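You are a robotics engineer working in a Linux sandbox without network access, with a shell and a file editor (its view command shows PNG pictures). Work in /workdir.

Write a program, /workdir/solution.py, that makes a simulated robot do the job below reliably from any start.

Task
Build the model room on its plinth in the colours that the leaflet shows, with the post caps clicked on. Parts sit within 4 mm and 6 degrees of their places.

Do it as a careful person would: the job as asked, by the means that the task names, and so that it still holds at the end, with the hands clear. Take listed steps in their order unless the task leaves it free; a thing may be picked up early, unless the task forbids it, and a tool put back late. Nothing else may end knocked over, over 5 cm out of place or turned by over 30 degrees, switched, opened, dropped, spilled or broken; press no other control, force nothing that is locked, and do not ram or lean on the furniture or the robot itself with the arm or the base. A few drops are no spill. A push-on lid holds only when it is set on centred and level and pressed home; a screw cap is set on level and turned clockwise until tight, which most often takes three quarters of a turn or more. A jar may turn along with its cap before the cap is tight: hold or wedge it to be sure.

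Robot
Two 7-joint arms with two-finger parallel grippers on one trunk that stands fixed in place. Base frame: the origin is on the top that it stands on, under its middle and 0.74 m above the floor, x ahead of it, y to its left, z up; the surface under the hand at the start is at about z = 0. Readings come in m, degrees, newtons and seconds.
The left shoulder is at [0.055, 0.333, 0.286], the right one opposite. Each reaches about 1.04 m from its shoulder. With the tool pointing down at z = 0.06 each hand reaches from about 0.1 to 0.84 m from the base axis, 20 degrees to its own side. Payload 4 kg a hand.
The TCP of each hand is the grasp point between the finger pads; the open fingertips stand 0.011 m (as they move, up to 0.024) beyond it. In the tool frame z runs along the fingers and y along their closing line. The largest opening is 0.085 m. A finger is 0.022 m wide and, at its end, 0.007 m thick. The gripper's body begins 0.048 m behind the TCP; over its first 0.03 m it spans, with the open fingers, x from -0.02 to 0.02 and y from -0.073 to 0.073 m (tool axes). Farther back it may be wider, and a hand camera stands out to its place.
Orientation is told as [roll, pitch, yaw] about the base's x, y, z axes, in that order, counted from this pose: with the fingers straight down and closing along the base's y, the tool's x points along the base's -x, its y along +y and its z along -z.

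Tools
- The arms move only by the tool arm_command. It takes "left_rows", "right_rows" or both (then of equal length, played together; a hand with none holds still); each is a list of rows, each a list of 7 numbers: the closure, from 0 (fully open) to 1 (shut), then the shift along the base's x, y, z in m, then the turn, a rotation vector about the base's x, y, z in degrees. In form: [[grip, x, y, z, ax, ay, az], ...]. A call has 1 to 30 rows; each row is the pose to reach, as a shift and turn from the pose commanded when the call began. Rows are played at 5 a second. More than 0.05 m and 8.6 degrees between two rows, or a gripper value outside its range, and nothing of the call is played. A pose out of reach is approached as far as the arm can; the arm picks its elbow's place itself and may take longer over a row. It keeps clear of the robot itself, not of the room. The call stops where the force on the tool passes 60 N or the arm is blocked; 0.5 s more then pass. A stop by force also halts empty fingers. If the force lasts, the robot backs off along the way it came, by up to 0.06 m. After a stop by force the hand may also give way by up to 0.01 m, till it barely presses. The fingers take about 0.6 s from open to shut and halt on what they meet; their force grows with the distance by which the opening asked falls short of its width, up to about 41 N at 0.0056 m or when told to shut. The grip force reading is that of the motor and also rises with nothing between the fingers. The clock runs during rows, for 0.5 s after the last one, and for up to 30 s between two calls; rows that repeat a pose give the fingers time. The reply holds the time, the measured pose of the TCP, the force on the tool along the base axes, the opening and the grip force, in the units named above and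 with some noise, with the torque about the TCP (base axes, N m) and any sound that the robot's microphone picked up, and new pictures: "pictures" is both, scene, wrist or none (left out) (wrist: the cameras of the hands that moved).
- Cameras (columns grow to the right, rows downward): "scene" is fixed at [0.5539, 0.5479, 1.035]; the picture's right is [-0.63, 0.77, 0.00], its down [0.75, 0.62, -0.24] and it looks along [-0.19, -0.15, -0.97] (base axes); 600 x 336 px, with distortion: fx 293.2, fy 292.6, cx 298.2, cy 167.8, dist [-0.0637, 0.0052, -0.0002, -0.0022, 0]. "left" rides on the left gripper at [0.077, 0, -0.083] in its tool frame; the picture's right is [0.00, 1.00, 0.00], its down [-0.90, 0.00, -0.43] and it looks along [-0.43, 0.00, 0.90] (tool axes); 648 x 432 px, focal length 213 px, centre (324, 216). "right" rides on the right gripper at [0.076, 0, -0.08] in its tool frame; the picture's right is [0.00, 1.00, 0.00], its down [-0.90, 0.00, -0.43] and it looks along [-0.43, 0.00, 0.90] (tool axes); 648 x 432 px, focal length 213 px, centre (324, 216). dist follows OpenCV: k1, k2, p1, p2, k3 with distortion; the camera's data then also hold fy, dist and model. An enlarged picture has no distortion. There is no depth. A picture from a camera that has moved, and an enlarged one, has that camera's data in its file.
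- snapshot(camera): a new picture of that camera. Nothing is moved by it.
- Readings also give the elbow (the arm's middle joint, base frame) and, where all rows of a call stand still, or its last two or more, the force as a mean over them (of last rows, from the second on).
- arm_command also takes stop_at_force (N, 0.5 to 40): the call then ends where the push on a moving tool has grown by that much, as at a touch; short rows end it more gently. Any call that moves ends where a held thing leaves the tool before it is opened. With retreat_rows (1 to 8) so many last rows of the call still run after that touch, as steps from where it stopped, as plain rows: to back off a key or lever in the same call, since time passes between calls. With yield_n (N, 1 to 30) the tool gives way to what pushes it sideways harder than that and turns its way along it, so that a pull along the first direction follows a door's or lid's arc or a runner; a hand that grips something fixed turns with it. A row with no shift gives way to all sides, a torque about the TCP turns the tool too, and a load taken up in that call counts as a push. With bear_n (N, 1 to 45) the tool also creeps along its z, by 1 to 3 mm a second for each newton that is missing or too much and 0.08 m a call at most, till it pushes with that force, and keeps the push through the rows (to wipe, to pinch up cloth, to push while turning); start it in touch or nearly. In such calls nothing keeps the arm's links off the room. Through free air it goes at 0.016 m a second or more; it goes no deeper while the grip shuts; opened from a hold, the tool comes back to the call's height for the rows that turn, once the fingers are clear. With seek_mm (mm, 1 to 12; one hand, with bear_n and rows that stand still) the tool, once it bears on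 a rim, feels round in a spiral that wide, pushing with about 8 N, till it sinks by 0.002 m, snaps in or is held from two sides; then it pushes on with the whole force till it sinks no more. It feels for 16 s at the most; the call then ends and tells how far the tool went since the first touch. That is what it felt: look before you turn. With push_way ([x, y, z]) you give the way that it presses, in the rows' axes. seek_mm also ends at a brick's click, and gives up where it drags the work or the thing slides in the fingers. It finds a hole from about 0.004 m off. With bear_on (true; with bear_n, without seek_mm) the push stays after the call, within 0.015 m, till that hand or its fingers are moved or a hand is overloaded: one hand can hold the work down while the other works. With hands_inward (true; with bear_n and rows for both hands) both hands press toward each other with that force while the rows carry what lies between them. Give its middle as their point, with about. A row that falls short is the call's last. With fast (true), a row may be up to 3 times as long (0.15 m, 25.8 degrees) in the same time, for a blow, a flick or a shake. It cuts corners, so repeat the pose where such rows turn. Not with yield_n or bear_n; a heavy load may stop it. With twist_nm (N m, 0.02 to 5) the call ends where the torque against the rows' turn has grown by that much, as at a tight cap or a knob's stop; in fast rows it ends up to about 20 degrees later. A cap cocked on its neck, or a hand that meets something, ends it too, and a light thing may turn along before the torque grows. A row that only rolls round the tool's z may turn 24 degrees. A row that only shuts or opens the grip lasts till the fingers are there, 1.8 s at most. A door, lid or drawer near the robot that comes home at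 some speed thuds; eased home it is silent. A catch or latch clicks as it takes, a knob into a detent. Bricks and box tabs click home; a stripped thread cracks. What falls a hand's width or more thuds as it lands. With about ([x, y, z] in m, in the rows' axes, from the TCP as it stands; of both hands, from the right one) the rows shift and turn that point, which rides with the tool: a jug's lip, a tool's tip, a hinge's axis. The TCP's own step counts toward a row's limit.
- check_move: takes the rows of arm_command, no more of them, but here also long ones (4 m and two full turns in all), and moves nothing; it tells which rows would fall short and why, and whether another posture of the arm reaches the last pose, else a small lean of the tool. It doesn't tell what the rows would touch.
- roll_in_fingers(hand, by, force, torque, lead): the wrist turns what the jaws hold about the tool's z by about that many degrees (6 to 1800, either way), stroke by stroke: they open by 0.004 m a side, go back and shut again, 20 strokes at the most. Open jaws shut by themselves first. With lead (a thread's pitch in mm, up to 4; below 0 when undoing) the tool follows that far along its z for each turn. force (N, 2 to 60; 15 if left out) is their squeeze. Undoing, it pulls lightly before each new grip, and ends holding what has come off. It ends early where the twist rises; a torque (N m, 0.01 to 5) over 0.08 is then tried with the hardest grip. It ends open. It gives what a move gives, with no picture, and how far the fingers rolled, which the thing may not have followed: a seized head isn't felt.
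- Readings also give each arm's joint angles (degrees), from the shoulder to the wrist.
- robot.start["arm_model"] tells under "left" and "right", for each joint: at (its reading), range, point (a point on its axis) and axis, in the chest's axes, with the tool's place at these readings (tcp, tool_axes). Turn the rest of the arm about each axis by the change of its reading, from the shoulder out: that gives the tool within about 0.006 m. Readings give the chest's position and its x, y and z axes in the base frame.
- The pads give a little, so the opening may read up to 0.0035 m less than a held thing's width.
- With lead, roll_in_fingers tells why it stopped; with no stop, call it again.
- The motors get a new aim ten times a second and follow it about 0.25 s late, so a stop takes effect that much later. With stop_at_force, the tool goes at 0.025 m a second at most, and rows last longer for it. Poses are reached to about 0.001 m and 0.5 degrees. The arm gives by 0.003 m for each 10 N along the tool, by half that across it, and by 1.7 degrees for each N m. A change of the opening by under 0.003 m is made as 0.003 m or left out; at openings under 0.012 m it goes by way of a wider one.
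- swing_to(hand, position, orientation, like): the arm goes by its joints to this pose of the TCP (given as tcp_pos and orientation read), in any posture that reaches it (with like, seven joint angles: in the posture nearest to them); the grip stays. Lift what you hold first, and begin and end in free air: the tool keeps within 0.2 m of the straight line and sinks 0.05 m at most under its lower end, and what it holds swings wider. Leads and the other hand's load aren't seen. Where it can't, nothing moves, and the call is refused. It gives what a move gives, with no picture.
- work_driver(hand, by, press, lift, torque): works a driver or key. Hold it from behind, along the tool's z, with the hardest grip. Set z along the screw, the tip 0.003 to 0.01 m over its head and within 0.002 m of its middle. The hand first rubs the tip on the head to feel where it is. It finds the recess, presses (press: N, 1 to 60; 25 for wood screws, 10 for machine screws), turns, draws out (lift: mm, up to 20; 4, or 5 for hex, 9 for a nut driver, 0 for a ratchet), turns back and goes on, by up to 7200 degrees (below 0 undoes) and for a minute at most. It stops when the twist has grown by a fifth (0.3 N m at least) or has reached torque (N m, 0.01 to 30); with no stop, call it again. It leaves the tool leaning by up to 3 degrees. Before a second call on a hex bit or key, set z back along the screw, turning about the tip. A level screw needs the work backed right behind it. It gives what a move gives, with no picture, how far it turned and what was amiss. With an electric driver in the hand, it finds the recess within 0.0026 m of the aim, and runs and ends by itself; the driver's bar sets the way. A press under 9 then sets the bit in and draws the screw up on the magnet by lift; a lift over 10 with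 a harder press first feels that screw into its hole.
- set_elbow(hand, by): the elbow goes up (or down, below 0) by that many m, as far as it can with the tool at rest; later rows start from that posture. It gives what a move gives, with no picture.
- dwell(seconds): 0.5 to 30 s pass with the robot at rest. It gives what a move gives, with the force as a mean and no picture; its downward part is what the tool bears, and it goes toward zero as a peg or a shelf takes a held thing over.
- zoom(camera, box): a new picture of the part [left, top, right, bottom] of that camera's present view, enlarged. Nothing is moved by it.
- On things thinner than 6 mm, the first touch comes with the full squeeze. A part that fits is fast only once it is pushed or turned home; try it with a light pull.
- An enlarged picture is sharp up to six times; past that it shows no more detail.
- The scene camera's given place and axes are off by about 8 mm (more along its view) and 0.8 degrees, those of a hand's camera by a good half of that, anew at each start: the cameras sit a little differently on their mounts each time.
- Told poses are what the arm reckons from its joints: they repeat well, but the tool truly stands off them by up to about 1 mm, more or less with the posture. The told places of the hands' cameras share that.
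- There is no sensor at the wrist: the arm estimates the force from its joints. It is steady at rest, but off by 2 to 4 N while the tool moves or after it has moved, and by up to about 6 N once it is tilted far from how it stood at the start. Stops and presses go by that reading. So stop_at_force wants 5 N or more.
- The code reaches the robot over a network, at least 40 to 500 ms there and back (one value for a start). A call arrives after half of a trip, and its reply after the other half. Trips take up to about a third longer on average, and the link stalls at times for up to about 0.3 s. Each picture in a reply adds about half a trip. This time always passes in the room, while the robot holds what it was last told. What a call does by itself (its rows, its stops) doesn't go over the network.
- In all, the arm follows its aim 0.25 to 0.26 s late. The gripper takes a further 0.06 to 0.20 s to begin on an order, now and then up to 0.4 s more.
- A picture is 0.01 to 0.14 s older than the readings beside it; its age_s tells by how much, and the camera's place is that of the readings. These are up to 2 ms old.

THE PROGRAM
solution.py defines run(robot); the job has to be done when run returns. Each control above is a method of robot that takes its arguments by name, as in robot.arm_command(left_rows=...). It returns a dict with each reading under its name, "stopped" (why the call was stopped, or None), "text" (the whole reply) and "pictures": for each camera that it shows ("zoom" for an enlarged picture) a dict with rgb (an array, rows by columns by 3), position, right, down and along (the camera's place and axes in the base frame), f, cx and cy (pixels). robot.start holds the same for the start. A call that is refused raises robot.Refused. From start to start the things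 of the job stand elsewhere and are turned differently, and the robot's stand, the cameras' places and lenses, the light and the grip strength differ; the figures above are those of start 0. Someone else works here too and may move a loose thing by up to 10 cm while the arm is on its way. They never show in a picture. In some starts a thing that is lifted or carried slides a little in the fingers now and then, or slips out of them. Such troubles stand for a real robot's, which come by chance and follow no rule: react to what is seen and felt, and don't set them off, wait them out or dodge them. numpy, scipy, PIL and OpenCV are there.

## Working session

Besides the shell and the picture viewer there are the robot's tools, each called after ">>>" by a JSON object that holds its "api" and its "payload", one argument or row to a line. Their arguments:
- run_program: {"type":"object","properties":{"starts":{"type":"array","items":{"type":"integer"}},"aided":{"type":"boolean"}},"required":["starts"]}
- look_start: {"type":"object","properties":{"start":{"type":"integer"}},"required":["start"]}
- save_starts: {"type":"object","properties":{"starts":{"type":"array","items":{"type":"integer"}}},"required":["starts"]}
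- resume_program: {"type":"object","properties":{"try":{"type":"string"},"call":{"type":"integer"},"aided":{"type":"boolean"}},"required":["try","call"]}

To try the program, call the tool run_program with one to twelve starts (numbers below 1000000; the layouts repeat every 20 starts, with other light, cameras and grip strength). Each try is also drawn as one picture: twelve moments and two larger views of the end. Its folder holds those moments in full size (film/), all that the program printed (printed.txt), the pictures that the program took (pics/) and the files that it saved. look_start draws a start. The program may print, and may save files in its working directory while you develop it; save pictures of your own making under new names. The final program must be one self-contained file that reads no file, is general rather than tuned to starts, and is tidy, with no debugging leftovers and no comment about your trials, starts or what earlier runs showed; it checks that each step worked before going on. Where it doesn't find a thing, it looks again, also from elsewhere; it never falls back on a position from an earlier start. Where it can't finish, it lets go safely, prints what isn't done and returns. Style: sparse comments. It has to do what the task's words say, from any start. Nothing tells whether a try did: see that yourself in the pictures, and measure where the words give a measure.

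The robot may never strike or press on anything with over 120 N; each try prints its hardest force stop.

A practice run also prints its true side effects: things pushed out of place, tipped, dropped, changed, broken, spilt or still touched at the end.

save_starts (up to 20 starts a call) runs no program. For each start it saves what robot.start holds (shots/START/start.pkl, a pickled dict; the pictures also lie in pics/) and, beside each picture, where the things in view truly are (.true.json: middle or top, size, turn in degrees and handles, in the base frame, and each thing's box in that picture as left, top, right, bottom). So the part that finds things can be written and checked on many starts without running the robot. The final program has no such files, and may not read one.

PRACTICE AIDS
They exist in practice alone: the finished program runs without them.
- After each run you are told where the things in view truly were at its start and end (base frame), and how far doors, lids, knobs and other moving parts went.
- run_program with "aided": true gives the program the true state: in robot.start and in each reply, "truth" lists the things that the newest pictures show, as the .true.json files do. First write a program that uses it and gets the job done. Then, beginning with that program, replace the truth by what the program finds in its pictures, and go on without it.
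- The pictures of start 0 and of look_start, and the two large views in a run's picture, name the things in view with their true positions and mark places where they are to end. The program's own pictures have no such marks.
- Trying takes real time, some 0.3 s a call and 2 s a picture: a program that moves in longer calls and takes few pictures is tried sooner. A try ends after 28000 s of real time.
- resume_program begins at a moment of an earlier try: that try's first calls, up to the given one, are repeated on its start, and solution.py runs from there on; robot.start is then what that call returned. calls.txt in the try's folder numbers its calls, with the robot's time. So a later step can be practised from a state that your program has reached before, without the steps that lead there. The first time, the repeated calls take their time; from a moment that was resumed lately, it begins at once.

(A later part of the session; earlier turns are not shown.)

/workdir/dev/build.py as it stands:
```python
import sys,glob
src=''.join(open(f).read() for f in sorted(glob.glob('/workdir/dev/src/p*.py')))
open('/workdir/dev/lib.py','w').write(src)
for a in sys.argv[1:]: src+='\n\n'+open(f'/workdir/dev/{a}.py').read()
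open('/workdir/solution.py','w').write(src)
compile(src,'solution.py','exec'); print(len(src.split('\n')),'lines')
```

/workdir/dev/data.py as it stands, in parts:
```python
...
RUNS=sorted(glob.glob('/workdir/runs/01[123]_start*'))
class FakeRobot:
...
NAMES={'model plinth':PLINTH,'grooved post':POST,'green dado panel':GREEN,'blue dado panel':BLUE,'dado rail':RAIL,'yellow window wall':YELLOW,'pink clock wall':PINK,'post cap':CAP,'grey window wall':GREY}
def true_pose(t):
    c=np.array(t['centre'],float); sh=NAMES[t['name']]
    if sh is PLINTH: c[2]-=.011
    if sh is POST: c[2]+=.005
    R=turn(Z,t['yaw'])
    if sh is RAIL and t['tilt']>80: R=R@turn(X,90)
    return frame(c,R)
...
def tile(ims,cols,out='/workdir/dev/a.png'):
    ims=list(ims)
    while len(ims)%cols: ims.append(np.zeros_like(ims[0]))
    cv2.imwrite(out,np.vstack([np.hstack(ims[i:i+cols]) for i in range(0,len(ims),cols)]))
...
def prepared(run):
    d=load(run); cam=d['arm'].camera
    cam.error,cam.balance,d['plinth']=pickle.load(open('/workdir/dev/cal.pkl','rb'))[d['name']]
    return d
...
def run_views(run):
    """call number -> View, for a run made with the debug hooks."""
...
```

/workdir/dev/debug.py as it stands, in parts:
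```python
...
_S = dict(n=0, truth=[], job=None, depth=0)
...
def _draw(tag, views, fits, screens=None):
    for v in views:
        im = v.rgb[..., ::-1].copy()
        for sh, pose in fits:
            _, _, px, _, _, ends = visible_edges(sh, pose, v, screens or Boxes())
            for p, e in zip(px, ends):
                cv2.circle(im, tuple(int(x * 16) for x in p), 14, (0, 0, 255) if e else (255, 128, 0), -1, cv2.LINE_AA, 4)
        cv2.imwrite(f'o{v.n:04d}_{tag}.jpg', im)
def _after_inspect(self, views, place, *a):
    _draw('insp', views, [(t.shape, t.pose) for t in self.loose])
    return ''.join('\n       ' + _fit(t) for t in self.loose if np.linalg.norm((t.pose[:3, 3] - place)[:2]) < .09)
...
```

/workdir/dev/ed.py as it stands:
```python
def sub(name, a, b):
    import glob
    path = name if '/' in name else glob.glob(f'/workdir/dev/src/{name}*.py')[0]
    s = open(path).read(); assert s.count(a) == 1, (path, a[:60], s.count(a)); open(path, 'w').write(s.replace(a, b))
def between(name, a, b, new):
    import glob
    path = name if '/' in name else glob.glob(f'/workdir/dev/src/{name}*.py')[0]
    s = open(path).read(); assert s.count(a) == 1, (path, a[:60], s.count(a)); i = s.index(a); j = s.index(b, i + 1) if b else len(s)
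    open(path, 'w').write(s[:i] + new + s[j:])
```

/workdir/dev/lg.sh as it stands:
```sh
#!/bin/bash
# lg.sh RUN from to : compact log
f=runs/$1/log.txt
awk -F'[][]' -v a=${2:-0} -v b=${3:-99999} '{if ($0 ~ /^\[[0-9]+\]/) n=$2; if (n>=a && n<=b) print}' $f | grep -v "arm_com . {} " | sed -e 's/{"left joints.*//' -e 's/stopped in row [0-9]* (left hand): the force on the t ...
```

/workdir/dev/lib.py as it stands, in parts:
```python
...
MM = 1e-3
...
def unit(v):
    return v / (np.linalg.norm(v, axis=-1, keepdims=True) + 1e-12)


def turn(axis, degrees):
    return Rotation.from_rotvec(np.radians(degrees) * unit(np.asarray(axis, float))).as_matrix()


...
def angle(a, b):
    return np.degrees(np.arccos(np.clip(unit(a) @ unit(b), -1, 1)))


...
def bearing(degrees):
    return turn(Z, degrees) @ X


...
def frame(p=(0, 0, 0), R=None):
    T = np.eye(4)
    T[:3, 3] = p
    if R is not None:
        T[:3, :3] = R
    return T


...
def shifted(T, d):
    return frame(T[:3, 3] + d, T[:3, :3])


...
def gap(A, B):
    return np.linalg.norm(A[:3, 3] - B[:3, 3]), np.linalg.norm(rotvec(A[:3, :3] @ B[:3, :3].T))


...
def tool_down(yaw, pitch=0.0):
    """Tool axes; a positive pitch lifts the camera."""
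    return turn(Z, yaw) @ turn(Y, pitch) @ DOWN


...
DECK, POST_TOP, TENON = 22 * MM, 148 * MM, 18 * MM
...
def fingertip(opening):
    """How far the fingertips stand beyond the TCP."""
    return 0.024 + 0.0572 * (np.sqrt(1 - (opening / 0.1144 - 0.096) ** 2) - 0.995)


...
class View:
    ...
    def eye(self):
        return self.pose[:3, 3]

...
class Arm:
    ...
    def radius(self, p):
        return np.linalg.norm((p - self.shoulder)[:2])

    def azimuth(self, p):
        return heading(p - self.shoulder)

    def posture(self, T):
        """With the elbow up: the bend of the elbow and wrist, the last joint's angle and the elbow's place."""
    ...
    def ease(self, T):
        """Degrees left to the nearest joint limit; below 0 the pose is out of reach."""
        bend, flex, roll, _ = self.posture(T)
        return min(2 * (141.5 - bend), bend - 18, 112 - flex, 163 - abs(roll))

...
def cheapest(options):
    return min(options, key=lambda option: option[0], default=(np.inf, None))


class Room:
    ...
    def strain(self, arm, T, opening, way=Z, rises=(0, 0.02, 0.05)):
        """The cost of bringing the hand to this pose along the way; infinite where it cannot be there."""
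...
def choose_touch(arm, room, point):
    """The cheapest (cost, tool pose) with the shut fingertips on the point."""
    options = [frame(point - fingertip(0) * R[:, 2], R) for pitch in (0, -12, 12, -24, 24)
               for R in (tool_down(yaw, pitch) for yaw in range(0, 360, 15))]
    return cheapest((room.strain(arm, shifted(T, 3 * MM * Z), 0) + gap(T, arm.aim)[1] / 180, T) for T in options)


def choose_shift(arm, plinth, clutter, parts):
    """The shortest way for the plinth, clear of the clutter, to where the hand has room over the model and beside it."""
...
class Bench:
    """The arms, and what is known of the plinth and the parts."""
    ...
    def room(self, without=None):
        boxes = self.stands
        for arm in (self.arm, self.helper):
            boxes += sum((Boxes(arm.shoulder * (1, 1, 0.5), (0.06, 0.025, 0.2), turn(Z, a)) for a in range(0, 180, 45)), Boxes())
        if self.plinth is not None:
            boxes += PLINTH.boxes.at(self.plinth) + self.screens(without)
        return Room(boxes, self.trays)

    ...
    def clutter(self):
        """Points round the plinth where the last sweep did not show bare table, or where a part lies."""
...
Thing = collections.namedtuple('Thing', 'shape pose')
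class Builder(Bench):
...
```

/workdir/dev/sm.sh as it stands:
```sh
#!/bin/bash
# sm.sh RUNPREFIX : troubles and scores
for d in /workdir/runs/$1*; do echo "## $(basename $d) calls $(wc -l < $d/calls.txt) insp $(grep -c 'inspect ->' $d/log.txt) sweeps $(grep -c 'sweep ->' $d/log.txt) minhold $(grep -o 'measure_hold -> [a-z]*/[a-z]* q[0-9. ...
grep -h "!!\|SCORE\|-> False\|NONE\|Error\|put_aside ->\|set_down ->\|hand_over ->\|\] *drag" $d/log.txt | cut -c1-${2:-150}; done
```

```bash
cd /workdir && sed -n 271,520p dev/src/p7*
```

```text
    def plant(self, target, flip):
        """Stands the post beside its socket, where it can be measured best, and feels it in from there."""
        arm = self.arm
        entry = self.tool_poses(target, flip)[1]
        beside = shifted(entry, -4 * MM * unit(entry[:3, 0] * (1, 1, 0)))
        arm.reach(shifted(beside, 0.014 * Z))
        if not arm.touch(shifted(beside, -0.024 * Z)):
            return False
        rim, foot = arm.pose[2, 3], self.plinth @ shifted(target, (DECK + 0.01 - target[2, 3]) * Z)
        if not self.measure_all(target, outline(CAP, foot, 0.012), target[2, 3] + TENON):
            return False
        entry = self.tool_poses(target, flip)[1]
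        arm.move(shifted(arm.aim, 0.009 * Z), shifted(entry, 0.006 * Z), shifted(entry, 0.002 * Z), step=0.004)
        arm.seek()
        return rim - arm.pose[2, 3] > 0.009

    def slide_in(self, target, flip, early):
        """Lowers a panel or rail down the grooves; False if it catches."""
        seat, entry = self.tool_poses(target, flip)
        total = entry[2, 3] - seat[2, 3]
        depths = np.r_[-0.016, -0.011, 0.005, 0.011, 0.017, np.arange(0.032, total - early - 0.01, 0.02)]
        depths = np.r_[depths, total - (early or np.arange(0.006, -0.012, -0.004))]
        poses = [blend(entry, seat, np.clip(depth / total, 0, 1)) for depth in depths]
        poses = [shifted(T, (entry[2, 3] - depth - T[2, 3]) * Z) for T, depth in zip(poses, depths)]
        self.arm.reach(poses[0])
        self.arm.sink(poses[1:])
        return self.arm.pose[2, 3] - seat[2, 3] < early + 0.014

    def set_on(self, target, flip):
        """Lowers a cap onto its peg; False if it stands on top of the peg or meets nothing."""
        seat, entry = self.tool_poses(target, flip)
        self.arm.reach(shifted(entry, 0.016 * Z))
        heights = np.r_[0.019, np.arange(0.008, -0.012, -0.003)]
        return not self.arm.sink([shifted(seat, height * Z) for height in heights])

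    def let_go(self):
        arm = self.arm
        arm.open(arm.width + 9 * MM)
        self.held = None
        arm.move(shifted(arm.aim, 0.045 * approach(arm.aim)), step=0.015)

    def put(self, target):
        """Lowers the held part into its place and lets go; tells whether it was let go before it was home."""
        arm, shape = self.arm, self.held[0]
        for aside in ASIDES:
            cost, flip, early = self.best_setting(shape, target, inv(self.held[1]), arm.width)
            if cost == np.inf:
                raise Trouble(f'the hand has no room to put the {shape.kind} in')
            self.line_up(target, flip)
            flip = flip @ aside
            if self.plant(target, flip) if shape is POST else (
                    self.set_on(target, flip) if shape is CAP else self.slide_in(target, flip, early)):
                self.let_go()
                return early > 0
            arm.move(shifted(arm.aim, (self.tool_poses(target, flip)[1][2, 3] + 0.02 - arm.aim[2, 3]) * Z), step=0.008)
        raise Trouble(f'the {shape.kind} would not go in')

    def survey(self):
        """Views of the model from three sides."""
        region = np.vstack([outline(PLINTH, shifted(self.plinth, z * Z), 0) for z in (0, 0.16)])
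        views = self.circle(self.plinth[:3, 3], region)
        if not self.track_plinth(views):
            self.find_plinth()
            views = self.circle(self.plinth[:3, 3], None)
        return views

    def find_in_place(self, name, shape, target, views):
        """The part's pose on the plinth, if it is at its place or straight over it."""
        seat, screens = self.plinth @ target, self.screens(name) + PLINTH.boxes.at(self.plinth)
        if shape is CAP:
            heights = (0, 0.005)
        else:
            heights = (0, 0.008) if shape is POST else np.arange(0, 0.05, 0.008)
        fits = [Fit(shape, shifted(seat, h * Z), views, leeway((2, 2, 4), 3), screens, (5,) + FINE) for h in heights]
        fit = max(fits, key=lambda fit: fit.quality - 3 * gap(fit.pose, seat)[0])
        pose = inv(self.plinth) @ fit.pose
        off, tilt = np.linalg.norm((pose - target)[:2, 3]), angle(pose[:3, 2], Z)
        if fit.quality > 0.55 and off < (6 if shape is CAP else 3) * MM and tilt < 12:
            return pose
        if shape is POST:
            peg = Fit(PEG, self.plinth @ frame(self.tops[name]), views, leeway((2, 2, 1), 0.01), screens, (4,) + FINE)
            if peg.score > 0.7 and peg.count > 30 and abs(peg.pose[2, 3] - POST_TOP) < 2 * MM:
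                return target
        return None

    def press_home(self, shape, target, pose):
        """Pushes a part down with the shut fingers; tells how much too high it is then."""
        arm = self.arm
        home, top = (apply(self.plinth @ T, shape.size / 2 * Z) for T in (target, pose))
        cost, T = choose_touch(arm, self.room().around(home), home)
        if cost == np.inf:
            raise Trouble(f'the hand has no room to press the {shape.kind} home')
        T = shifted(T, (top - home) * (1, 1, 0))
        arm.opening = 0.0
        self.travel(shifted(T, (top[2] - home[2] + 0.014) * Z))
        if not arm.touch(shifted(T, -0.007 * Z)):
            raise Trouble(f'the fingers did not meet the {shape.kind}')
        if shape is CAP and arm.tip()[2] - home[2] > 5 * MM:
            return arm.tip()[2] - home[2]
        return arm.press(50 if shape is CAP else 12, home) - home[2]

    def plan_grip(self, thing, afterwards):
        return choose_grip(self.arm, self.room(thing).around(thing.pose[:3, 3]), thing.shape, thing.pose, afterwards, self.shunned)

    def take_up(self, shape, target):
        """Lifts a loose part: so that it can go straight to its place, or else so that it can be turned."""
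        def straight(grip):
            return self.best_setting(shape, target, grip.tool, grip.width)[0]

        def turning(grip):
            return (self.best_rest(grip.tool, grip.width) if shape is CAP else self.best_handover(shape, grip.tool, grip.width))[0]

        thing = self.locate(shape)
        plan = self.plan_grip(thing, straight) or self.plan_grip(thing, turning)
        if not plan:
            raise Trouble(f'the hand has no room to take the {shape.kind}')
        self.pick(thing, *plan[1:])
        self.loose.remove(thing)
        self.arm.move(shifted(self.arm.aim, 0.028 * Z), step=0.01)

    def fetch(self, shape, target):
        """Ends with a part in the hand, held so that it can be put in its place."""
        for _ in range(4):
            if self.helper.holding:
                self.take_back(target)
                self.withdraw_helper()
            if not self.held:
                self.take_up(shape, target)
            if self.best_setting(shape, target, inv(self.held[1]), self.arm.width)[0] < np.inf:
                return
            self.set_down() if shape is CAP else self.hand_over()
        raise Trouble(f'the {shape.kind} could not be turned')

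    def settle(self, name, shape, target, early):
        """Checks a part that was let go, and pushes it home where it needs that."""
        views = self.survey()
        pose = self.find_in_place(name, shape, target, views)
        if pose is None:
            self.released = None
            raise Trouble(f'the {shape.kind} is not in its place')
        if shape is CAP or (shape is not POST and (early or pose[2, 3] - target[2, 3] > 1.5 * MM)):
            proud = self.press_home(shape, target, pose)
            if shape is CAP and proud < 2.5 * MM and not self.link.clicks:
                self.press_home(shape, target, target)
            if proud > 2.5 * MM and not (shape is CAP and self.link.clicks):
                self.released = None
                raise Trouble(f'the {shape.kind} does not go home')
        self.built[name] = shape, target
        if shape is not CAP:
            self.measure_pegs([post for post in self.tops if post in self.built], views)

    def do(self, name, shape, target):
        if self.released is None:
            self.fetch(shape, target)
            self.link.clicks = 0
            self.released = self.put(target)
            self.lost = apply(self.plinth, target[:3, 3])
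        self.settle(name, shape, target, self.released)
        self.released = self.lost = None

    def put_aside(self, arm):
        """Lays what the hand holds on a bare patch of table."""
        spots = level_grid(self.plinth[:3, 3], 0.46, 0.02, 0).reshape(-1, 3)
        spots = np.array([p for p in spots if 0.27 < self.arm.radius(p) < 0.62 and 0.27 < arm.radius(p) < 0.7])
        space = np.minimum(cKDTree(self.clutter()).query(spots)[0], PLINTH.boxes.at(self.plinth).distance(spots))
        spot = spots[np.argmax(np.minimum(space, 0.13) - 0.05 * np.linalg.norm(spots - arm.aim[:3, 3], axis=1))]
        T = frame(spot + 0.03 * Z, tool_down(arm.azimuth(spot) + 180))
        self.travel(shifted(T, 0.29 * Z), arm)
        arm.reach(shifted(T, 0.14 * Z))
        arm.touch(T)
        arm.open(WIDE_OPEN)
        self.held, self.lent, self.lost, self.other_hand = None, None, spot, Boxes()
        arm.reach(shifted(T, 0.2 * Z))

    def recover(self, afresh):
        """After a trouble: notes where a dropped part may be and lifts the hands clear; afresh, it empties them too."""
        arm, helper = self.arm, self.helper
        if self.held and not arm.holding:
            self.lost, self.held = arm.pose[:3, 3], None
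        if self.lent and not helper.holding and not self.held:
            self.lost = helper.pose[:3, 3]
        if self.held or not helper.holding:
            self.withdraw_helper()
        if not self.held:
            arm.open(arm.width + 9 * MM)
        arm.move(shifted(arm.aim, np.clip(LOOKOUT - arm.aim[2, 3], 0.03 * (arm.aim[2, 3] < 0.36), 1) * Z), step=0.02)
        if afresh and helper.holding:
            self.park(arm)
            self.put_aside(helper)
            self.park(helper)
        elif afresh and self.held:
            self.put_aside(arm)

    def persist(self, name, step, attempts):
        """Tries a step until it works; False if it never does."""
        trouble = None
        for attempt in range(attempts):
            try:
                if trouble:
                    self.recover(isinstance(trouble, Askew) or attempt % 3 == 0)
                step()
                return True
            except Trouble as fresh:
                trouble = fresh
                print(f'{name}: {trouble}')
        return False

    def check(self):
        """Looks the model over, rights caps that lean, and forgets what is not in its place."""
        for last in (False, False, True):
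            views = self.survey()
            poses = {name: self.find_in_place(name, *part, views) for name, part in self.built.items()}
            leaning = [name for name, pose in poses.items()
                       if pose is not None and self.built[name][0] is CAP and gap(pose, self.built[name][1])[0] > 3 * MM]
            if last or not leaning:
                self.built = {name: part for name, part in self.built.items() if poses[name] is not None}
                return
            for name in leaning:
                self.press_home(*self.built[name], poses[name])

    def leave(self):
        if self.held or self.helper.holding:
            self.recover(True)
        for arm in (self.helper, self.arm):
            self.park(arm)


def run(robot):
    job = Builder(robot)
    if job.persist('looking round', job.set_up, 3):
        job.persist('plinth', job.pull_plinth, 2)
        for step in STEPS:
            if not job.persist(step[0], functools.partial(job.do, *step), 9):
                break
        job.persist('last check', job.check, 2)
    job.persist('hands', job.leave, 3)
    missing = [name for name, _, _ in STEPS if name not in job.built]
    print('Not done: ' + ', '.join(missing) if missing else 'The model room is built.')
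```

```bash
cd /workdir && ls runs | tail -8; for d in runs/020*18*; do ls $d; head -20 $d/log.txt | cut -c1-300; done; cat dev/t15.py; cat dev/data.py
```

```text
016_start4
017_start4
018_start4
019_start16
020_start1
020_start10
020_start16
020_start18
calls.txt
film
film.png
log.txt
meta.pkl
moves.txt
pics
printed.txt
solution.py
[26]  sweep -> cap/go1.13(472,535) wall/pi1.11(340,95) rail/wh1.08(439,496) cap/go1.06(340,514) cap/go1.04(236,516) wall/ye1.03(261,134) rail/wh1.01(426,674) post/wh1.00(280,535) post/wh0.98(280,589) dado/bl0.89(420,56) post/wh0.70(281,646) cap/go0.67(84,-122) dado/gr0.44(150,-75) rail/wh0.42(127,73
[26] set_up -> left plinth(230.4,377.0,0.1)y95.7 true(231,378,0)y96t0 cam(0.7,1.3,10.1)(-0.17,-0.29,-0.27)
[28] do =========== post 1 t=66 cpu=19
[34] Traceback (most recent call last):
  File "solution.py", line 2055, in run
    _run(robot)
    ~~~~^^^^^^^
  File "solution.py", line 1926, in run
    if not job.persist(step[0], functools.partial(job.do, *step), 9):
           ~~~~~~~~~~~^^^^^^^^^^^^^^^^^^^^^^^^^^^^^^^^^^^^^^^^^^^^^^
  File "solution.py", line 1894, in persist
    step()
    ~~~~^^
  File "solution.py", line 1976, in new
    r = old(self, *a, **k)
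  File "solution.py", line 1847, in do
    self.fetch(shape, target)
    ~~~~~~~~~~^^^^^^^^^^^^^^^
  File "solution.py", line 1821, in fetch
    self.take_up(shape, target)
from data import *
for name in sys.argv[1:]:
    d = prepared([r for r in RUNS if r.endswith('start' + name)][0]); P = d['plinth']
    r=FakeRobot(); r.start=d['start']; b=Builder(r)
    if d['arm'].side=='right': b.arm,b.helper=b.helper,b.arm
    arm=b.arm; b.plinth=P; b.overview=[v for v in d['views'] if v.tag == 'wide']
    b.loose=[Thing(NAMES[t['name']],true_pose(t)@frame(R=turn(X,t['tilt'] if t['name']=='post cap' else 0))) for t in d['truth'] if t['name'] in NAMES and t['name']!='model plinth']
    near=[v for v in d['views'] if v.tag=='near']
    b.loose=[Thing(CAP,b.refine(t,near).pose) if t.shape is CAP and angle(t.pose[:3,2],Z)>5 else t for t in b.loose]
    for t in b.loose:
        if t.shape is POST: b.stands += Boxes.spans((-19, 19, -19, 19, -90, -64)).at(t.pose)
    s=choose_shift(arm,P,b.clutter(),b.loose)
    if np.linalg.norm(s)>.016: b.plinth=shifted(P,s)
    out=[]
    for nm,sh,T in STEPS:
        th=[t for t in b.loose if t.shape is sh][0]; t0=time.time()
        plan=b.plan_grip(th,lambda g:b.best_setting(sh,T,g.tool,g.width)[0]); tag=''
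        if not plan:
            f=(lambda g:b.best_rest(g.tool,g.width)) if sh is CAP else (lambda g:b.best_handover(sh,g.tool,g.width))
            plan=b.plan_grip(th,lambda g:f(g)[0]); tag='TURN'
            if plan:
                o=f(plan[2]); tag+=f'[{o[0]:.1f}'
                if sh is CAP: tag+=f' tilt{angle(o[1][:3,:3]@plan[2].tool[2,:3],Z):.0f} pitch{angle(o[1][:3,2],-Z):.0f}]'
                else:
                    h=b.helper; H=b.meeting(); b.other_hand=(finger_boxes(.012)+palm_boxes(.012)+h.rigid).at(H)
                    p2=b.plan_grip(Thing(sh,H@inv(o[2])),lambda g:b.best_setting(sh,T,g.tool,g.width)[0]); b.other_hand=Boxes()
                    tag+=f' ease{h.ease(o[1]):.0f},{h.ease(H):.0f},{h.ease(o[1]@frame(-.09*Z)):.0f} camz{H[2,0]:.0f} back{p2 and round(p2[0],1)}]'
        out.append(f"{sh.kind[:1]}{tag}"+(f"{plan[0]:.1f}p{angle((plan[1]@plan[2].tool)[:3,2],-Z):.0f}" if plan else 'NONE')+(f'({time.time()-t0:.0f}s)' if time.time()-t0>2.5 else ''))
        b.loose=[t for t in b.loose if t is not th]; b.built[nm]=(sh,T)
    print(name,np.round(s[:2]*1e3),' '.join(out),flush=True)
import sys,glob,pickle,json,time
sys.path.insert(0,'/workdir/dev')
from lib import *
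import lib
RUNS=sorted(glob.glob('/workdir/runs/01[123]_start*'))
class FakeRobot:
    pass
def readpic(f):
    p=json.load(open(f[:-4]+'.json')); p['rgb']=cv2.imread(f)[...,::-1].copy(); return p
def load(run):
    m=pickle.load(open(run+'/meta.pkl','rb'))
    st=m['start']; st['pictures']={k:readpic(f'{run}/pics/000_{k}.png') for k in ('left','right','scene')}
    r=FakeRobot(); r.start=st; link=Link(r); arms={s:Arm(link,s) for s in ('left','right')}
    fs=sorted(glob.glob(run+'/pics/*.png'))[3:]
    views=[]; truth={}
    for s,f in zip(m['shots'],fs):
        a=arms[s['side']]; p=dict(s['pic']); p['rgb']=cv2.imread(f)[...,::-1].copy()
        v=View(p,a.camera,(finger_boxes(s['width'])+palm_boxes(s['width'])).at(s['tool'])); v.tag=s['tag']; v.tool=s['tool']; views.append(v)
        for t in s['truth'] or []:
            if 'centre' in t: truth[(t['name'],tuple(np.round(np.array(t['centre'])/.01)))]=t
    tr=[]
    for t in truth.values():
        if not any(u['name']==t['name'] and np.linalg.norm(np.subtract(u['centre'],t['centre']))<.006 for u in tr): tr.append(t)
    return dict(start=st,arms=arms,arm=a,views=views,truth=tr,name=run.split('start')[-1])
NAMES={'model plinth':PLINTH,'grooved post':POST,'green dado panel':GREEN,'blue dado panel':BLUE,'dado rail':RAIL,'yellow window wall':YELLOW,'pink clock wall':PINK,'post cap':CAP,'grey window wall':GREY}
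def true_pose(t):
    c=np.array(t['centre'],float); sh=NAMES[t['name']]
    if sh is PLINTH: c[2]-=.011
    if sh is POST: c[2]+=.005
    R=turn(Z,t['yaw'])
    if sh is RAIL and t['tilt']>80: R=R@turn(X,90)
    return frame(c,R)
def draw(view,items,screens=None,scale=1,im=None):
    im=cv2.resize(view.rgb[...,::-1],None,fx=scale,fy=scale,interpolation=cv2.INTER_CUBIC) if im is None else im
    for sh,pose in items:
        _,_,px,_,_,ends=visible_edges(sh,pose,view,screens or Boxes())
        for p,e in zip(px,ends):
            cv2.circle(im,tuple(int(v) for v in ((p+.5)*scale-.5)*16),12,(0,0,255) if e else (255,128,0),-1,cv2.LINE_AA,4)
    return im
def tile(ims,cols,out='/workdir/dev/a.png'):
    ims=list(ims)
    while len(ims)%cols: ims.append(np.zeros_like(ims[0]))
    cv2.imwrite(out,np.vstack([np.hstack(ims[i:i+cols]) for i in range(0,len(ims),cols)]))
def scatter(sets,xr,yr,xs,ys,W=700,H=480):
    im=np.full((H,W,3),255,np.uint8)
    fx=lambda x:((x-xr[0])/(xr[1]-xr[0])*W); fy=lambda y:(H-(y-yr[0])/(yr[1]-yr[0])*H)
    for x in np.arange(xr[0],xr[1],xs): cv2.line(im,(int(fx(x)),0),(int(fx(x)),H),(220,220,220)); cv2.putText(im,f'{x:g}',(int(fx(x))+2,H-3),0,.4,(0,0,0))
    for y in np.arange(yr[0],yr[1],ys): cv2.line(im,(0,int(fy(y))),(W,int(fy(y))),(220,220,220)); cv2.putText(im,f'{y:.2g}',(2,int(fy(y))-2),0,.4,(0,0,0))
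    for x,y,c in sets:
        u,v=fx(x).astype(int),fy(y).astype(int); k=(u>=0)&(u<W)&(v>=0)&(v<H); im[v[k],u[k]]=c
    return im
def prepared(run):
    d=load(run); cam=d['arm'].camera
    cam.error,cam.balance,d['plinth']=pickle.load(open('/workdir/dev/cal.pkl','rb'))[d['name']]
    return d
def err(sh,pose,d):
    ts=[t for t in d['truth'] if NAMES.get(t['name']) is sh]
    if not ts: return 999,0,None
    t=min(ts,key=lambda t:np.linalg.norm(true_pose(t)[:3,3]-pose[:3,3])); T=true_pose(t)
    a=min(gap(pose@F,T)[1] for F in sh.flips) if (t['tilt']<2 or t['tilt']==90) and sh is not CAP else abs(angle(pose[:3,2],Z)-t['tilt'])
    return gap(pose,T)[0]*1e3,a,t
def run_views(run):
    """call number -> View, for a run made with the debug hooks."""
    d = f'/workdir/runs/{run}'
    meta = pickle.load(open(d + '/meta.pkl', 'rb'))
    fs = sorted((f for f in glob.glob(d + '/pics/*.png') if '/000_' not in f), key=lambda f: int(f.split('/')[-1].split('_')[0]))
    out = {}
    for m, f in zip(meta, fs):
        p = readpic(f); cam = Camera(p); cam.error, cam.balance = m['error'], m['balance']
        v = View(p, cam, (finger_boxes(m['width']) + palm_boxes(m['width'])).at(m['tool'])); v.m = m; out[m['n']] = v
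    return out
```

```bash
cd /workdir && for d in runs/020*; do echo "## $d"; grep -v "^ " $d/log.txt | cut -c1-170 | grep -v "sweep" | head -12; cat $d/printed.txt; done
```

```text
## runs/020_start1
[26] set_up -> left plinth(246.8,407.9,0.0)y-179.7 true(246,408,0)y-180t0 cam(-3.0,2.5,2.8)(-0.17,0.24,-0.48)
[26] drag (318.3,385.5,46.0) pitch0 by(108.8,-34.0,0.0)
[31] find_plinth 
[33] find_plinth -> (356.0,378.7,0.2) true(355,378,0)y178t0
[33] do =========== post 1 t=74 cpu=19
[40] Traceback (most recent call last):
TypeError: 'NoneType' object is not iterable

failed
## runs/020_start10
[25] set_up -> right plinth(393.5,-337.2,-0.0)y-17.8 true(394,-337,0)y-18t0 cam(4.6,0.3,-1.7)(0.57,-0.00,0.11)
[25] do =========== post 1 t=48 cpu=18
[31] Traceback (most recent call last):
TypeError: 'NoneType' object is not iterable

failed
## runs/020_start16
[26] set_up -> left plinth(289.9,357.9,0.0)y-177.4 true(290,358,0)y-177t0 cam(-3.9,3.6,3.7)(-0.23,-0.10,0.24)
[26] drag (357.8,326.1,46.1) pitch0 by(52.5,-24.6,0.0)
[31] find_plinth 
[33] find_plinth -> (337.2,338.1,0.0) true(338,338,0)y-178t0
[33] do =========== post 1 t=71 cpu=20
[39] Traceback (most recent call last):
TypeError: 'NoneType' object is not iterable

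failed
## runs/020_start18
[26] set_up -> left plinth(230.4,377.0,0.1)y95.7 true(231,378,0)y96t0 cam(0.7,1.3,10.1)(-0.17,-0.29,-0.27)
[28] do =========== post 1 t=66 cpu=19
[34] Traceback (most recent call last):
TypeError: 'NoneType' object is not iterable

plinth: the plinth is out of reach
plinth: the plinth is out of reach
failed
```

```bash
cd /workdir/dev && python3 - <<'E'
from ed import *
sub('/workdir/dev/debug.py', '''def _after_inspect(self, views, place, *a):
    _draw('insp', views,''', '''_circle = Bench.circle
def _kept_circle(self, *a, **k):
    _S['views'] = _circle(self, *a, **k); return _S['views']
Bench.circle = _kept_circle
def _after_inspect(self, r, place, *a):
    _draw('insp', _S['views'],''')
E
python3 build.py && cat > t19.py <<'E'
from data import *
for name in sys.argv[1:]:
    d = prepared([r for r in RUNS if r.endswith('start' + name)][0]); P = d['plinth']
    r=FakeRobot(); r.start=d['start']; b=Builder(r)
    if d['arm'].side=='right': b.arm,b.helper=b.helper,b.arm
    arm=b.arm; b.plinth=P; b.overview=[v for v in d['views'] if v.tag == 'wide']
    b.loose=[Thing(NAMES[t['name']],true_pose(t)@frame(R=turn(X,t['tilt'] if t['name']=='post cap' else 0))) for t in d['truth'] if t['name'] in NAMES and t['name']!='model plinth']
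    s=choose_shift(arm,P,b.clutter(),b.loose); room=b.room()
    out=[]
    if np.linalg.norm(s)>.016:
      for ahead in (.088,.075,.06,.04):
        spot=P[:3,3]+DECK*Z+ahead*unit(s); c,T=choose_touch(arm,room,spot)
        out.append(f'{ahead}: r{arm.radius(spot):.3f} c{c:.1f} p{angle(T[:3,2],-Z):.0f} e{arm.ease(T):.0f},{arm.ease(shifted(T,.1*Z)):.0f}')
    print(name,np.round(P[:2,3]*1e3),arm.shoulder.round(3),np.round(s[:2]*1e3),' | '.join(out))
E
ls ../runs | grep "^01[123]" | tr '\n' ' '; python3 t19.py 218 219 200 205 206 209 212 213 215
```

```text
1932 lines
011_start1 012_start200 012_start202 012_start205 012_start206 012_start208 012_start209 012_start210 012_start211 012_start212 012_start213 012_start214 012_start215 013_start201 013_start216 013_start218 013_start219 218 [231. 378.] [0.06  0.33  0.286] [154. -34.] 0.088: r0.258 c2.3 p0 e2,4 | 0.075: r0.246 cinf p0 e-10,-10 | 0.06: r0.232 cinf p0 e-8,-8 | 0.04: r0.213 cinf p0 e-14,-6
219 [317. 354.] [0.06  0.33  0.286] [29.  7.] 0.088: r0.345 c1.1 p0 e20,20 | 0.075: r0.332 c1.1 p0 e20,20 | 0.06: r0.317 c1.1 p0 e20,20 | 0.04: r0.297 c1.1 p0 e16,19
200 [314. 338.] [0.06  0.33  0.286] [ 69. -12.] 0.088: r0.341 c1.1 p0 e29,29 | 0.075: r0.328 c1.1 p0 e27,27 | 0.06: r0.313 c1.1 p0 e21,27 | 0.04: r0.293 c1.2 p0 e13,13
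205 [308. 332.] [0.06  0.33  0.286] [ 32. -11.] 0.088: r0.332 c1.1 p0 e28,33 | 0.075: r0.319 c1.1 p0 e17,17 | 0.06: r0.305 c1.1 p0 e16,16 | 0.04: r0.285 c1.3 p0 e11,15
206 [322. 360.] [0.06  0.33  0.286] [62. -6.] 0.088: r0.350 c1.1 p0 e31,31 | 0.075: r0.337 c1.1 p0 e30,32 | 0.06: r0.322 c1.1 p0 e17,17 | 0.04: r0.303 c1.1 p0 e18,18
209 [328. 334.] [0.06  0.33  0.286] [ 34. -17.] 0.088: r0.348 c1.1 p0 e19,19 | 0.075: r0.336 c1.1 p0 e30,33 | 0.06: r0.322 c1.1 p0 e25,32 | 0.04: r0.304 c1.1 p0 e16,16
212 [330. 375.] [0.06  0.33  0.286] [ 45. -64.] 0.088: r0.322 c1.1 p0 e18,18 | 0.075: r0.314 c1.1 p0 e22,25 | 0.06: r0.305 c1.2 p0 e18,27 | 0.04: r0.293 c1.2 p0 e14,15
213 [342. 341.] [0.06  0.33  0.286] [42.  2.] 0.088: r0.370 c1.1 p0 e30,30 | 0.075: r0.357 c1.1 p0 e30,30 | 0.06: r0.342 c1.1 p0 e30,30 | 0.04: r0.322 c1.1 p0 e24,30
215 [262. 346.] [0.06  0.33  0.286] [121. -16.] 0.088: r0.290 c1.2 p0 e13,14 | 0.075: r0.277 c1.4 p0 e8,14 | 0.06: r0.262 c2.1 p0 e3,15 | 0.04: r0.242 cinf p0 e-14,-14
```

```bash
cd /workdir/dev && cat > t20.py <<'E'
from data import *
d = prepared([r for r in RUNS if r.endswith('start218')][0]); P = d['plinth']
r=FakeRobot(); r.start=d['start']; b=Builder(r); arm=b.arm; b.plinth=P; room=b.room()
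print(arm.upper,arm.fore,arm.wrist)
for rr in (.2,.22,.246):
  spot=arm.shoulder*(1,1,0)+rr*X+DECK*Z
  for pitch in (0,12,24,36):
    o=[]
    for yaw in (0,90,180):
        R=tool_down(yaw,pitch); T=frame(spot-fingertip(0)*R[:,2]+.003*Z,R); p=arm.posture(T)
        o.append(f'y{yaw} bend{p[0]:.0f} flex{p[1]:.0f} roll{p[2]:.0f} c{room.strain(arm,T,0):.1f}')
    print(rr,pitch,' | '.join(o))
E
python3 t20.py
```

```text
0.42079681557730453 0.3144070927953121 0.30950016155084636
0.2 0 y0 bend151 flex6 roll180 cinf | y90 bend151 flex6 roll90 cinf | y180 bend151 flex6 roll0 cinf
0.2 12 y0 bend139 flex25 roll180 cinf | y90 bend149 flex14 roll135 cinf | y180 bend164 flex24 roll180 cinf
0.2 24 y0 bend128 flex41 roll180 cinf | y90 bend145 flex26 roll157 cinf | y180 bend180 flex80 roll-180 cinf
0.2 36 y0 bend117 flex56 roll180 cinf | y90 bend138 flex37 roll168 cinf | y180 bend180 flex60 roll-180 cinf
0.22 0 y0 bend147 flex9 roll180 cinf | y90 bend147 flex9 roll90 cinf | y180 bend147 flex9 roll0 cinf
0.22 12 y0 bend135 flex28 roll180 cinf | y90 bend146 flex16 roll131 cinf | y180 bend160 flex18 roll180 cinf
0.22 24 y0 bend124 flex44 roll180 cinf | y90 bend142 flex28 roll154 cinf | y180 bend180 flex87 roll-180 cinf
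0.22 36 y0 bend113 flex59 roll180 cinf | y90 bend136 flex39 roll165 cinf | y180 bend180 flex105 roll-180 cinf
0.246 0 y0 bend143 flex12 roll180 cinf | y90 bend143 flex12 roll90 cinf | y180 bend143 flex12 roll0 cinf
0.246 12 y0 bend131 flex31 roll180 cinf | y90 bend141 flex19 roll127 cinf | y180 bend155 flex13 roll0 cinf
0.246 24 y0 bend119 flex47 roll180 cinf | y90 bend137 flex30 roll150 cinf | y180 bend172 flex61 roll-180 cinf
0.246 36 y0 bend108 flex62 roll180 cinf | y90 bend132 flex41 roll162 cinf | y180 bend180 flex116 roll-180 cinf
```

```bash
cd /workdir/dev && python3 - <<'E'
from ed import *
between('p5', '''    options = [frame(point - fingertip(0) * R[:, 2], R) for pitch''', '''

def choose_shift''', '''    leans = [np.eye(3)] + [turn(bearing(arm.azimuth(point) + side), by) for by in (12, 24) for side in range(0, 360, 90)]
    turns = [lean @ tool_down(yaw) for lean in leans for yaw in range(0, 360, 15)]
    options = [frame(point - fingertip(0) * R[:, 2], R) for R in turns]
    return cheapest((room.strain(arm, shifted(T, 6 * MM * Z), 0) + gap(T, arm.aim)[1] / 180, T) for T in options)
''')
E
python3 build.py && python3 t19.py 218 215 201 && python3 build.py debug
```

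```text
1933 lines
218 [231. 378.] [0.06  0.33  0.286] [154. -34.] 0.088: r0.258 c1.1 p12 e26,38 | 0.075: r0.246 c1.1 p12 e22,34 | 0.06: r0.232 c1.1 p12 e17,29 | 0.04: r0.213 c1.3 p12 e10,23
215 [262. 346.] [0.06  0.33  0.286] [121. -16.] 0.088: r0.290 c0.6 p0 e13,14 | 0.075: r0.277 c0.8 p0 e8,14 | 0.06: r0.262 c1.1 p12 e27,39 | 0.04: r0.242 c1.1 p12 e20,33
201 [246. 408.] [0.06  0.33  0.286] [111. -26.] 0.088: r0.278 c0.7 p0 e9,10 | 0.075: r0.266 c1.0 p12 e29,41 | 0.06: r0.252 c1.0 p12 e24,36 | 0.04: r0.235 c1.1 p12 e18,30
2064 lines
```

```bash
cd /workdir/dev && python3 - <<'E'
from ed import *
sub('p5', '''    return cheapest((room.strain(arm, shifted(T, 6 * MM * Z), 0) + gap(T, arm.aim)[1] / 180, T) for T in options)''',
'''    return cheapest((room.strain(arm, shifted(T, 6 * MM * Z), 0) + gap(T, arm.aim)[1] / 180 + angle(T[:3, 2], -Z) / 6, T)
                    for T in options)''')
E
python3 build.py debug
```

```text
2065 lines
```

>>> {"api": "run_program", "payload": {
  "starts": [18],
  "aided": true
}}

```text
start 18: the program ran to its end; ended at 1067 s after 550 calls; force stops 0; side effects: none; picture: runs/021_start18/film.png
truly, at the start (base frame, m): model plinth middle [0.231, 0.378, 0.011], turned 96.0 degrees; grooved post middle [0.28, 0.536, 0.085], turned 90.0 degrees; grooved post middle [0.28, 0.59, 0.085], turned 90.0 degrees; grooved post middle [0.28, 0.644, 0.085], turned 90.0 degrees; green dado panel middle [0.38, 0.076, 0.029], turned 64.0 degrees; blue dado panel middle [0.419, 0.057, 0.029], turned 64.0 degrees; dado rail middle [0.439, 0.496, 0.007], turned 3.0 degrees; dado rail middle [0.426, 0.675, 0.014], turned -148.0 degrees; yellow window wall middle [0.261, 0.134, 0.042], turned 64.0 degrees;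 pink clock wall middle [0.34, 0.095, 0.042], turned 64.0 degrees; post cap middle [0.236, 0.517, 0.009], turned -178.0 degrees; post cap middle [0.473, 0.536, 0.012], turned -2.0 degrees; post cap middle [0.34, 0.515, 0.017], turned -138.0 degrees; grey window wall middle [0.301, 0.115, 0.042], turned 64.0 degrees; wall panel rack middle [0.34, 0.095, 0.01], turned 64.0 degrees; post rack middle [0.355, 0.59, 0.014], turned 90.0 degrees
truly, at the end (base frame, m): model plinth middle [0.388, 0.345, 0.011], turned 94.0 degrees; grooved post middle [0.321, 0.268, 0.08], turned 94.0 degrees; grooved post middle [0.31, 0.412, 0.08], turned 4.0 degrees; grooved post middle [0.465, 0.279, 0.08], turned -85.0 degrees; green dado panel middle [0.315, 0.34, 0.043], turned 94.0 degrees; blue dado panel middle [0.393, 0.273, 0.043], turned -176.0 degrees; dado rail middle [0.393, 0.273, 0.071], turned 4.0 degrees; dado rail middle [0.316, 0.339, 0.071], turned 94.0 degrees; yellow window wall middle [0.316, 0.34, 0.112], turned 94.0 degrees; pink clock wall middle [0.393, 0.273, 0.112], turned -176.0 degrees; post cap middle [0.465, 0.279, 0.157], turned 156.0 degrees; post cap middle [0.321, 0.268, 0.157], turned 93.0 degrees; post cap middle [0.31, 0.412, 0.157], turned -178.0 degrees; dose collar middle [0.23, -0.255, 0.007], turned 90.0 degrees; grey window wall middle [0.3, 0.115, 0.042], turned 64.0 degrees; plunger knob middle [0.227, -0.18, 0.013], turned 90.0 degrees
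left dado rail: the rail is not where it was
The model room is built.
```

```bash
cd /workdir && cp solution.py dev/sol_021.py; dev/sm.sh 021; grep -n "!!" -B6 runs/021_start18/log.txt | cut -c1-200
```

```text
## 021_start18 calls 550 insp 14 sweeps 1 minhold cap/1.06 rail0.82 dado1.08 wall1.03 post0.70 
[26] drag (308.6,361.2,45.6) pitch12 by(154.2,-34.5,0.0)
[189]  slide_in -> False tcp(315.5,341.0,201.9) seat(315.2,340.7,79.6) (0.008,) true(316,343,167)y95t2
[199]  slide_in -> False tcp(316.2,340.9,202.3) seat(315.5,341.0,80.0) (0.008,) true(316,343,168)y94t1
[211]  slide_in -> False tcp(316.3,340.9,190.3) seat(316.2,341.3,80.1) (0.008,) true(316,345,157)y94t11
[251]   !! pick Trouble('the rail is not where it was')
[317]  slide_in -> False tcp(316.5,339.9,172.7) seat(316.0,340.1,80.8) (0,) true(317,339,155)y-86t0
[548] check -> SCORE t=1062 0.3/0 1.2/0 0.8/0 0.2/0 1.2/0 0.2/0 1.0/0 0.2/0 0.2/0 0.6/0 1.3/0 1.0/0
86-[242] do =========== left dado rail t=498 cpu=46
87-[249]  inspect -> 
88-       cap/gol q1.10 s0.87 n168 (471.8,535.3,11.6)y0.6t22.1 true(473,536,12)y-2t22
89-       rail/whi q1.04 s0.77 n237 (438.6,495.4,6.8)y-176.9t0.0 true(439,496,7)y3t0
90-       rail/whi q0.57 s0.49 n267 (445.5,496.0,11.8)y-178.5t16.7 true(439,496,7)y3t0
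91-[249]  pick rail/whi q1.04 s0.77 n237 (438.6,495.4,6.8)y-176.9t0.0 true(439,496,7)y3t0 grip(0,0,27) pitch0 cost2.9 open28
92:[251]   !! pick Trouble('the rail is not where it was')
```

View /workdir/runs/021_start18/film.png

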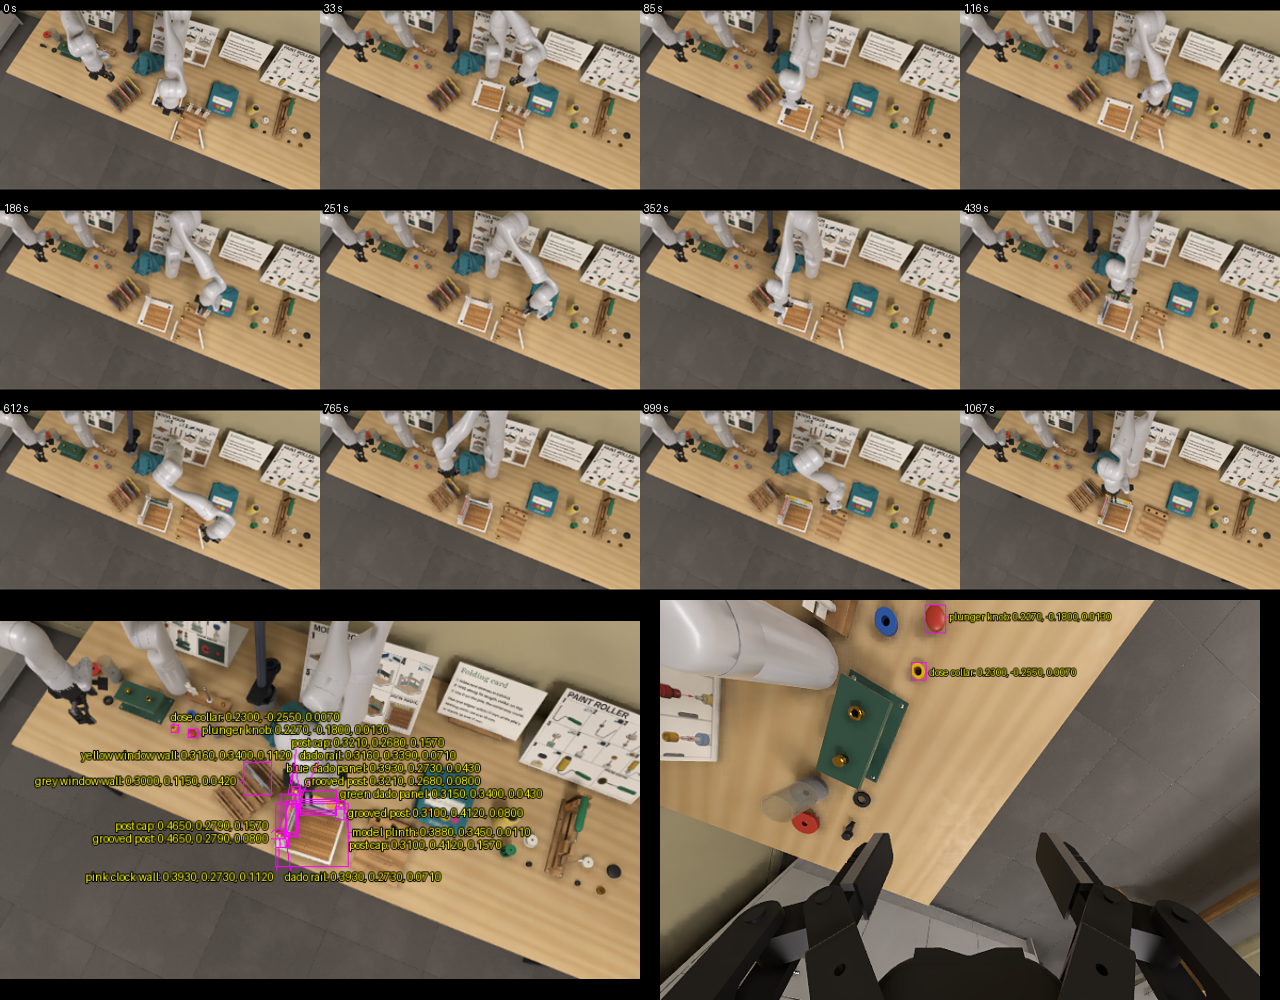

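```bash
cd /workdir && ls -l --time-style=full-iso runs/021_start18/{solution.py,log.txt,film.png} | cut -c30-; dev/lg.sh 021_start18 168 241 210; awk -F'[][]' '$2>=184 && $2<=212' runs/021_start18/moves.txt | cut -c1-120
```

```text
729 1970-01-01 00:00:00.000000000 +0000 runs/021_start18/film.png
064 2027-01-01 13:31:01.630327918 +0000 runs/021_start18/log.txt
505 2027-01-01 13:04:00.233299835 +0000 runs/021_start18/solution.py
[168]  press_home -> -0.5 clicks0 true(392,273,43)y-176t0
[168]  measure_pegs -> (-72.1,72.1) (72.2,72.1) (-71.9,-72.3)
[168] do =========== green dado panel t=387 cpu=38
[174]  inspect -> 
       wall/pin q1.08 s0.81 n369 (339.8,95.2,41.5)y64.1t0.0 true(340,95,42)y64t0
       dado/gre q1.03 s0.90 n229 (379.5,76.0,27.9)y64.1t0.0 true(380,76,29)y64t0
[174]  pick dado/gre q1.03 s0.90 n229 (379.5,76.0,27.9)y64.1t0.0 true(380,76,29)y64t0 grip(0,0,35) pitch0 cost3.9 open14
[179]  pick -> w0.0061
[183]  measure_hold -> dado/gre q1.10 s0.93 n72 (314.6,338.6,212.9)y-86.0t0.9 true(315,341,215)y94t0 hold(-1.7,-0.1,36.5)(0.0,-0.7,0.1)
[183]  measure_pegs -> (-72.1,72.1) (71.8,72.1)
[186]  measure_hold -> dado/gre q1.10 s0.92 n72 (314.4,340.2,188.6)y-86.0t0.3 true(315,343,191)y94t1 hold(-1.7,-0.1,36.4)(0.0,-0.7,0.1)
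[186]  measure_pegs -> (-72.1,72.1) (72.0,71.9)
[189]  slide_in -> False tcp(315.5,341.0,201.9) seat(315.2,340.7,79.6) (0.008,) true(316,343,167)y95t2
[193]  measure_hold -> dado/gre q1.11 s0.93 n72 (315.0,339.5,213.0)y-85.9t0.2 true(315,342,216)y94t1 hold(-1.5,-0.5,37.4)(-0.0,-0.7,0.0)
[193]  measure_pegs -> (-72.1,72.1) (72.0,71.9)
[196]  measure_hold -> dado/gre q1.11 s0.93 n73 (314.6,339.7,189.7)y-85.8t0.2 true(315,343,192)y94t1 hold(-2.0,-0.5,36.8)(-0.0,-0.6,0.0)
[196]  measure_pegs -> (-72.1,72.1) (72.2,71.9)
[199]  slide_in -> False tcp(316.2,340.9,202.3) seat(315.5,341.0,80.0) (0.008,) true(316,343,168)y94t1
[203]  measure_hold -> dado/gre q1.11 s0.93 n74 (315.1,339.4,213.5)y-85.9t0.0 true(315,342,216)y94t1 hold(-1.7,-0.5,37.5)(-0.0,-0.5,-0.0)
[203]  measure_pegs -> (-72.1,72.1) (72.0,72.0)
[206]  measure_hold -> dado/gre q1.11 s0.93 n72 (315.5,339.0,189.7)y-85.8t0.2 true(316,342,192)y94t1 hold(-2.0,-0.1,36.8)(0.0,-0.3,0.0)
[206]  measure_pegs -> (-72.1,72.1) (72.0,71.9)
[211]  slide_in -> False tcp(316.3,340.9,190.3) seat(316.2,341.3,80.1) (0.008,) true(316,345,157)y94t11
[215]  measure_hold -> dado/gre q1.08 s0.88 n72 (314.5,344.4,214.1)y-85.6t10.8 true(315,345,217)y94t10 hold(3.5,-0.3,36.3)(-0.0,10.7,-0.1)
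[215]  measure_pegs -> (-72.1,72.1) (72.2,71.8)
[218]  measure_hold -> dado/gre q1.15 s0.92 n74 (314.9,339.9,191.3)y-85.8t1.2 true(315,341,192)y94t1 hold(3.0,-0.1,33.8)(-0.0,9.7,-0.0)
[218]  measure_pegs -> (-72.1,72.1) (72.1,71.9)
[228]  slide_in -> True tcp(314.5,341.7,85.5) seat(314.3,342.2,77.0) (0.008,) true(315,340,52)y94t1
[236]  find_in_place -> off(0.7,0.8,-1.4)t0.7 seat(315.2,339.5,43.0) true(315,340,43)y94t0
[184] arm l  (314.3,341.6,225.0) F (1.3,-1.5,0.5) w 0.0061  
[187] arm l  (315.4,340.6,221.3) F (0.6,0.3,1.0) w 0.0061  
[188] arm l stop=9 (314.9,340.6,216.1) F (0.9,-0.8,-1.4) w 0.0061  
[189] arm l stop=9 (315.5,341.0,201.9) F (-0.2,-0.5,3.1) w 0.0061  
[190] arm l  (315.2,340.3,225.8) F (0.9,-0.2,-3.7) w 0.0061  
[191] arm l  (315.5,340.7,250.4) F (0.4,0.7,-3.1) w 0.0061  
[194] arm l  (315.1,341.3,226.5) F (0.1,0.6,0.2) w 0.0061  
[197] arm l  (315.0,340.9,221.9) F (0.7,-0.1,-1.3) w 0.0061  
[198] arm l stop=9 (315.4,340.7,216.5) F (0.4,-0.9,0.5) w 0.0061  
[199] arm l stop=9 (316.2,340.9,202.3) F (-1.3,-1.7,3.4) w 0.0061  
[200] arm l  (315.4,341.2,225.3) F (-0.9,0.1,-2.9) w 0.0061  
[201] arm l  (315.5,340.8,251.0) F (1.6,0.2,-2.6) w 0.0061  
[204] arm l  (315.5,340.7,226.5) F (0.4,-0.8,-0.7) w 0.0061  
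[207] arm l  (316.2,341.1,222.1) F (1.6,0.1,-0.5) w 0.0061  
[208] arm l stop=9 (316.4,340.8,217.2) F (0.7,-1.2,-2.1) w 0.0061  
[209] arm l stop=9 (316.4,341.6,201.9) F (-0.3,-0.8,4.9) w 0.0061  
[210] arm l stop=9 (316.7,341.2,196.2) F (-0.7,-0.7,4.9) w 0.0061  
[211] arm l stop=9 (316.3,340.9,190.3) F (0.0,-1.5,4.4) w 0.0061  
[212] arm l  (315.6,340.9,225.3) F (1.7,-1.5,-3.8) w 0.0061  
```

```bash
cd /workdir/dev && python3 - <<'E'
from data import *
V=run_views('021_start18')
ims=[]
for n in (185,186):
    v=V[n]; m=v.m
    tr=[t for t in m['truth'] if t['name']=='green dado panel'][0]; print(n,tr['centre'],tr['yaw'],tr['tilt'], m['held'][1][:3,3], v.f)
    ims.append(cv2.imread(f'/workdir/runs/021_start18/o{n:04d}_hold.jpg'))
    ims.append(v.rgb[...,::-1])
tile(ims,2)
E
```

```text
185 [0.315, 0.343, 0.191] 94.0 1 [-0.00173231 -0.00011664  0.03646501] [315.2 315.2]
186 [0.315, 0.343, 0.191] 94.0 1 [-0.00173231 -0.00011664  0.03646501] [315.2 315.2]
```

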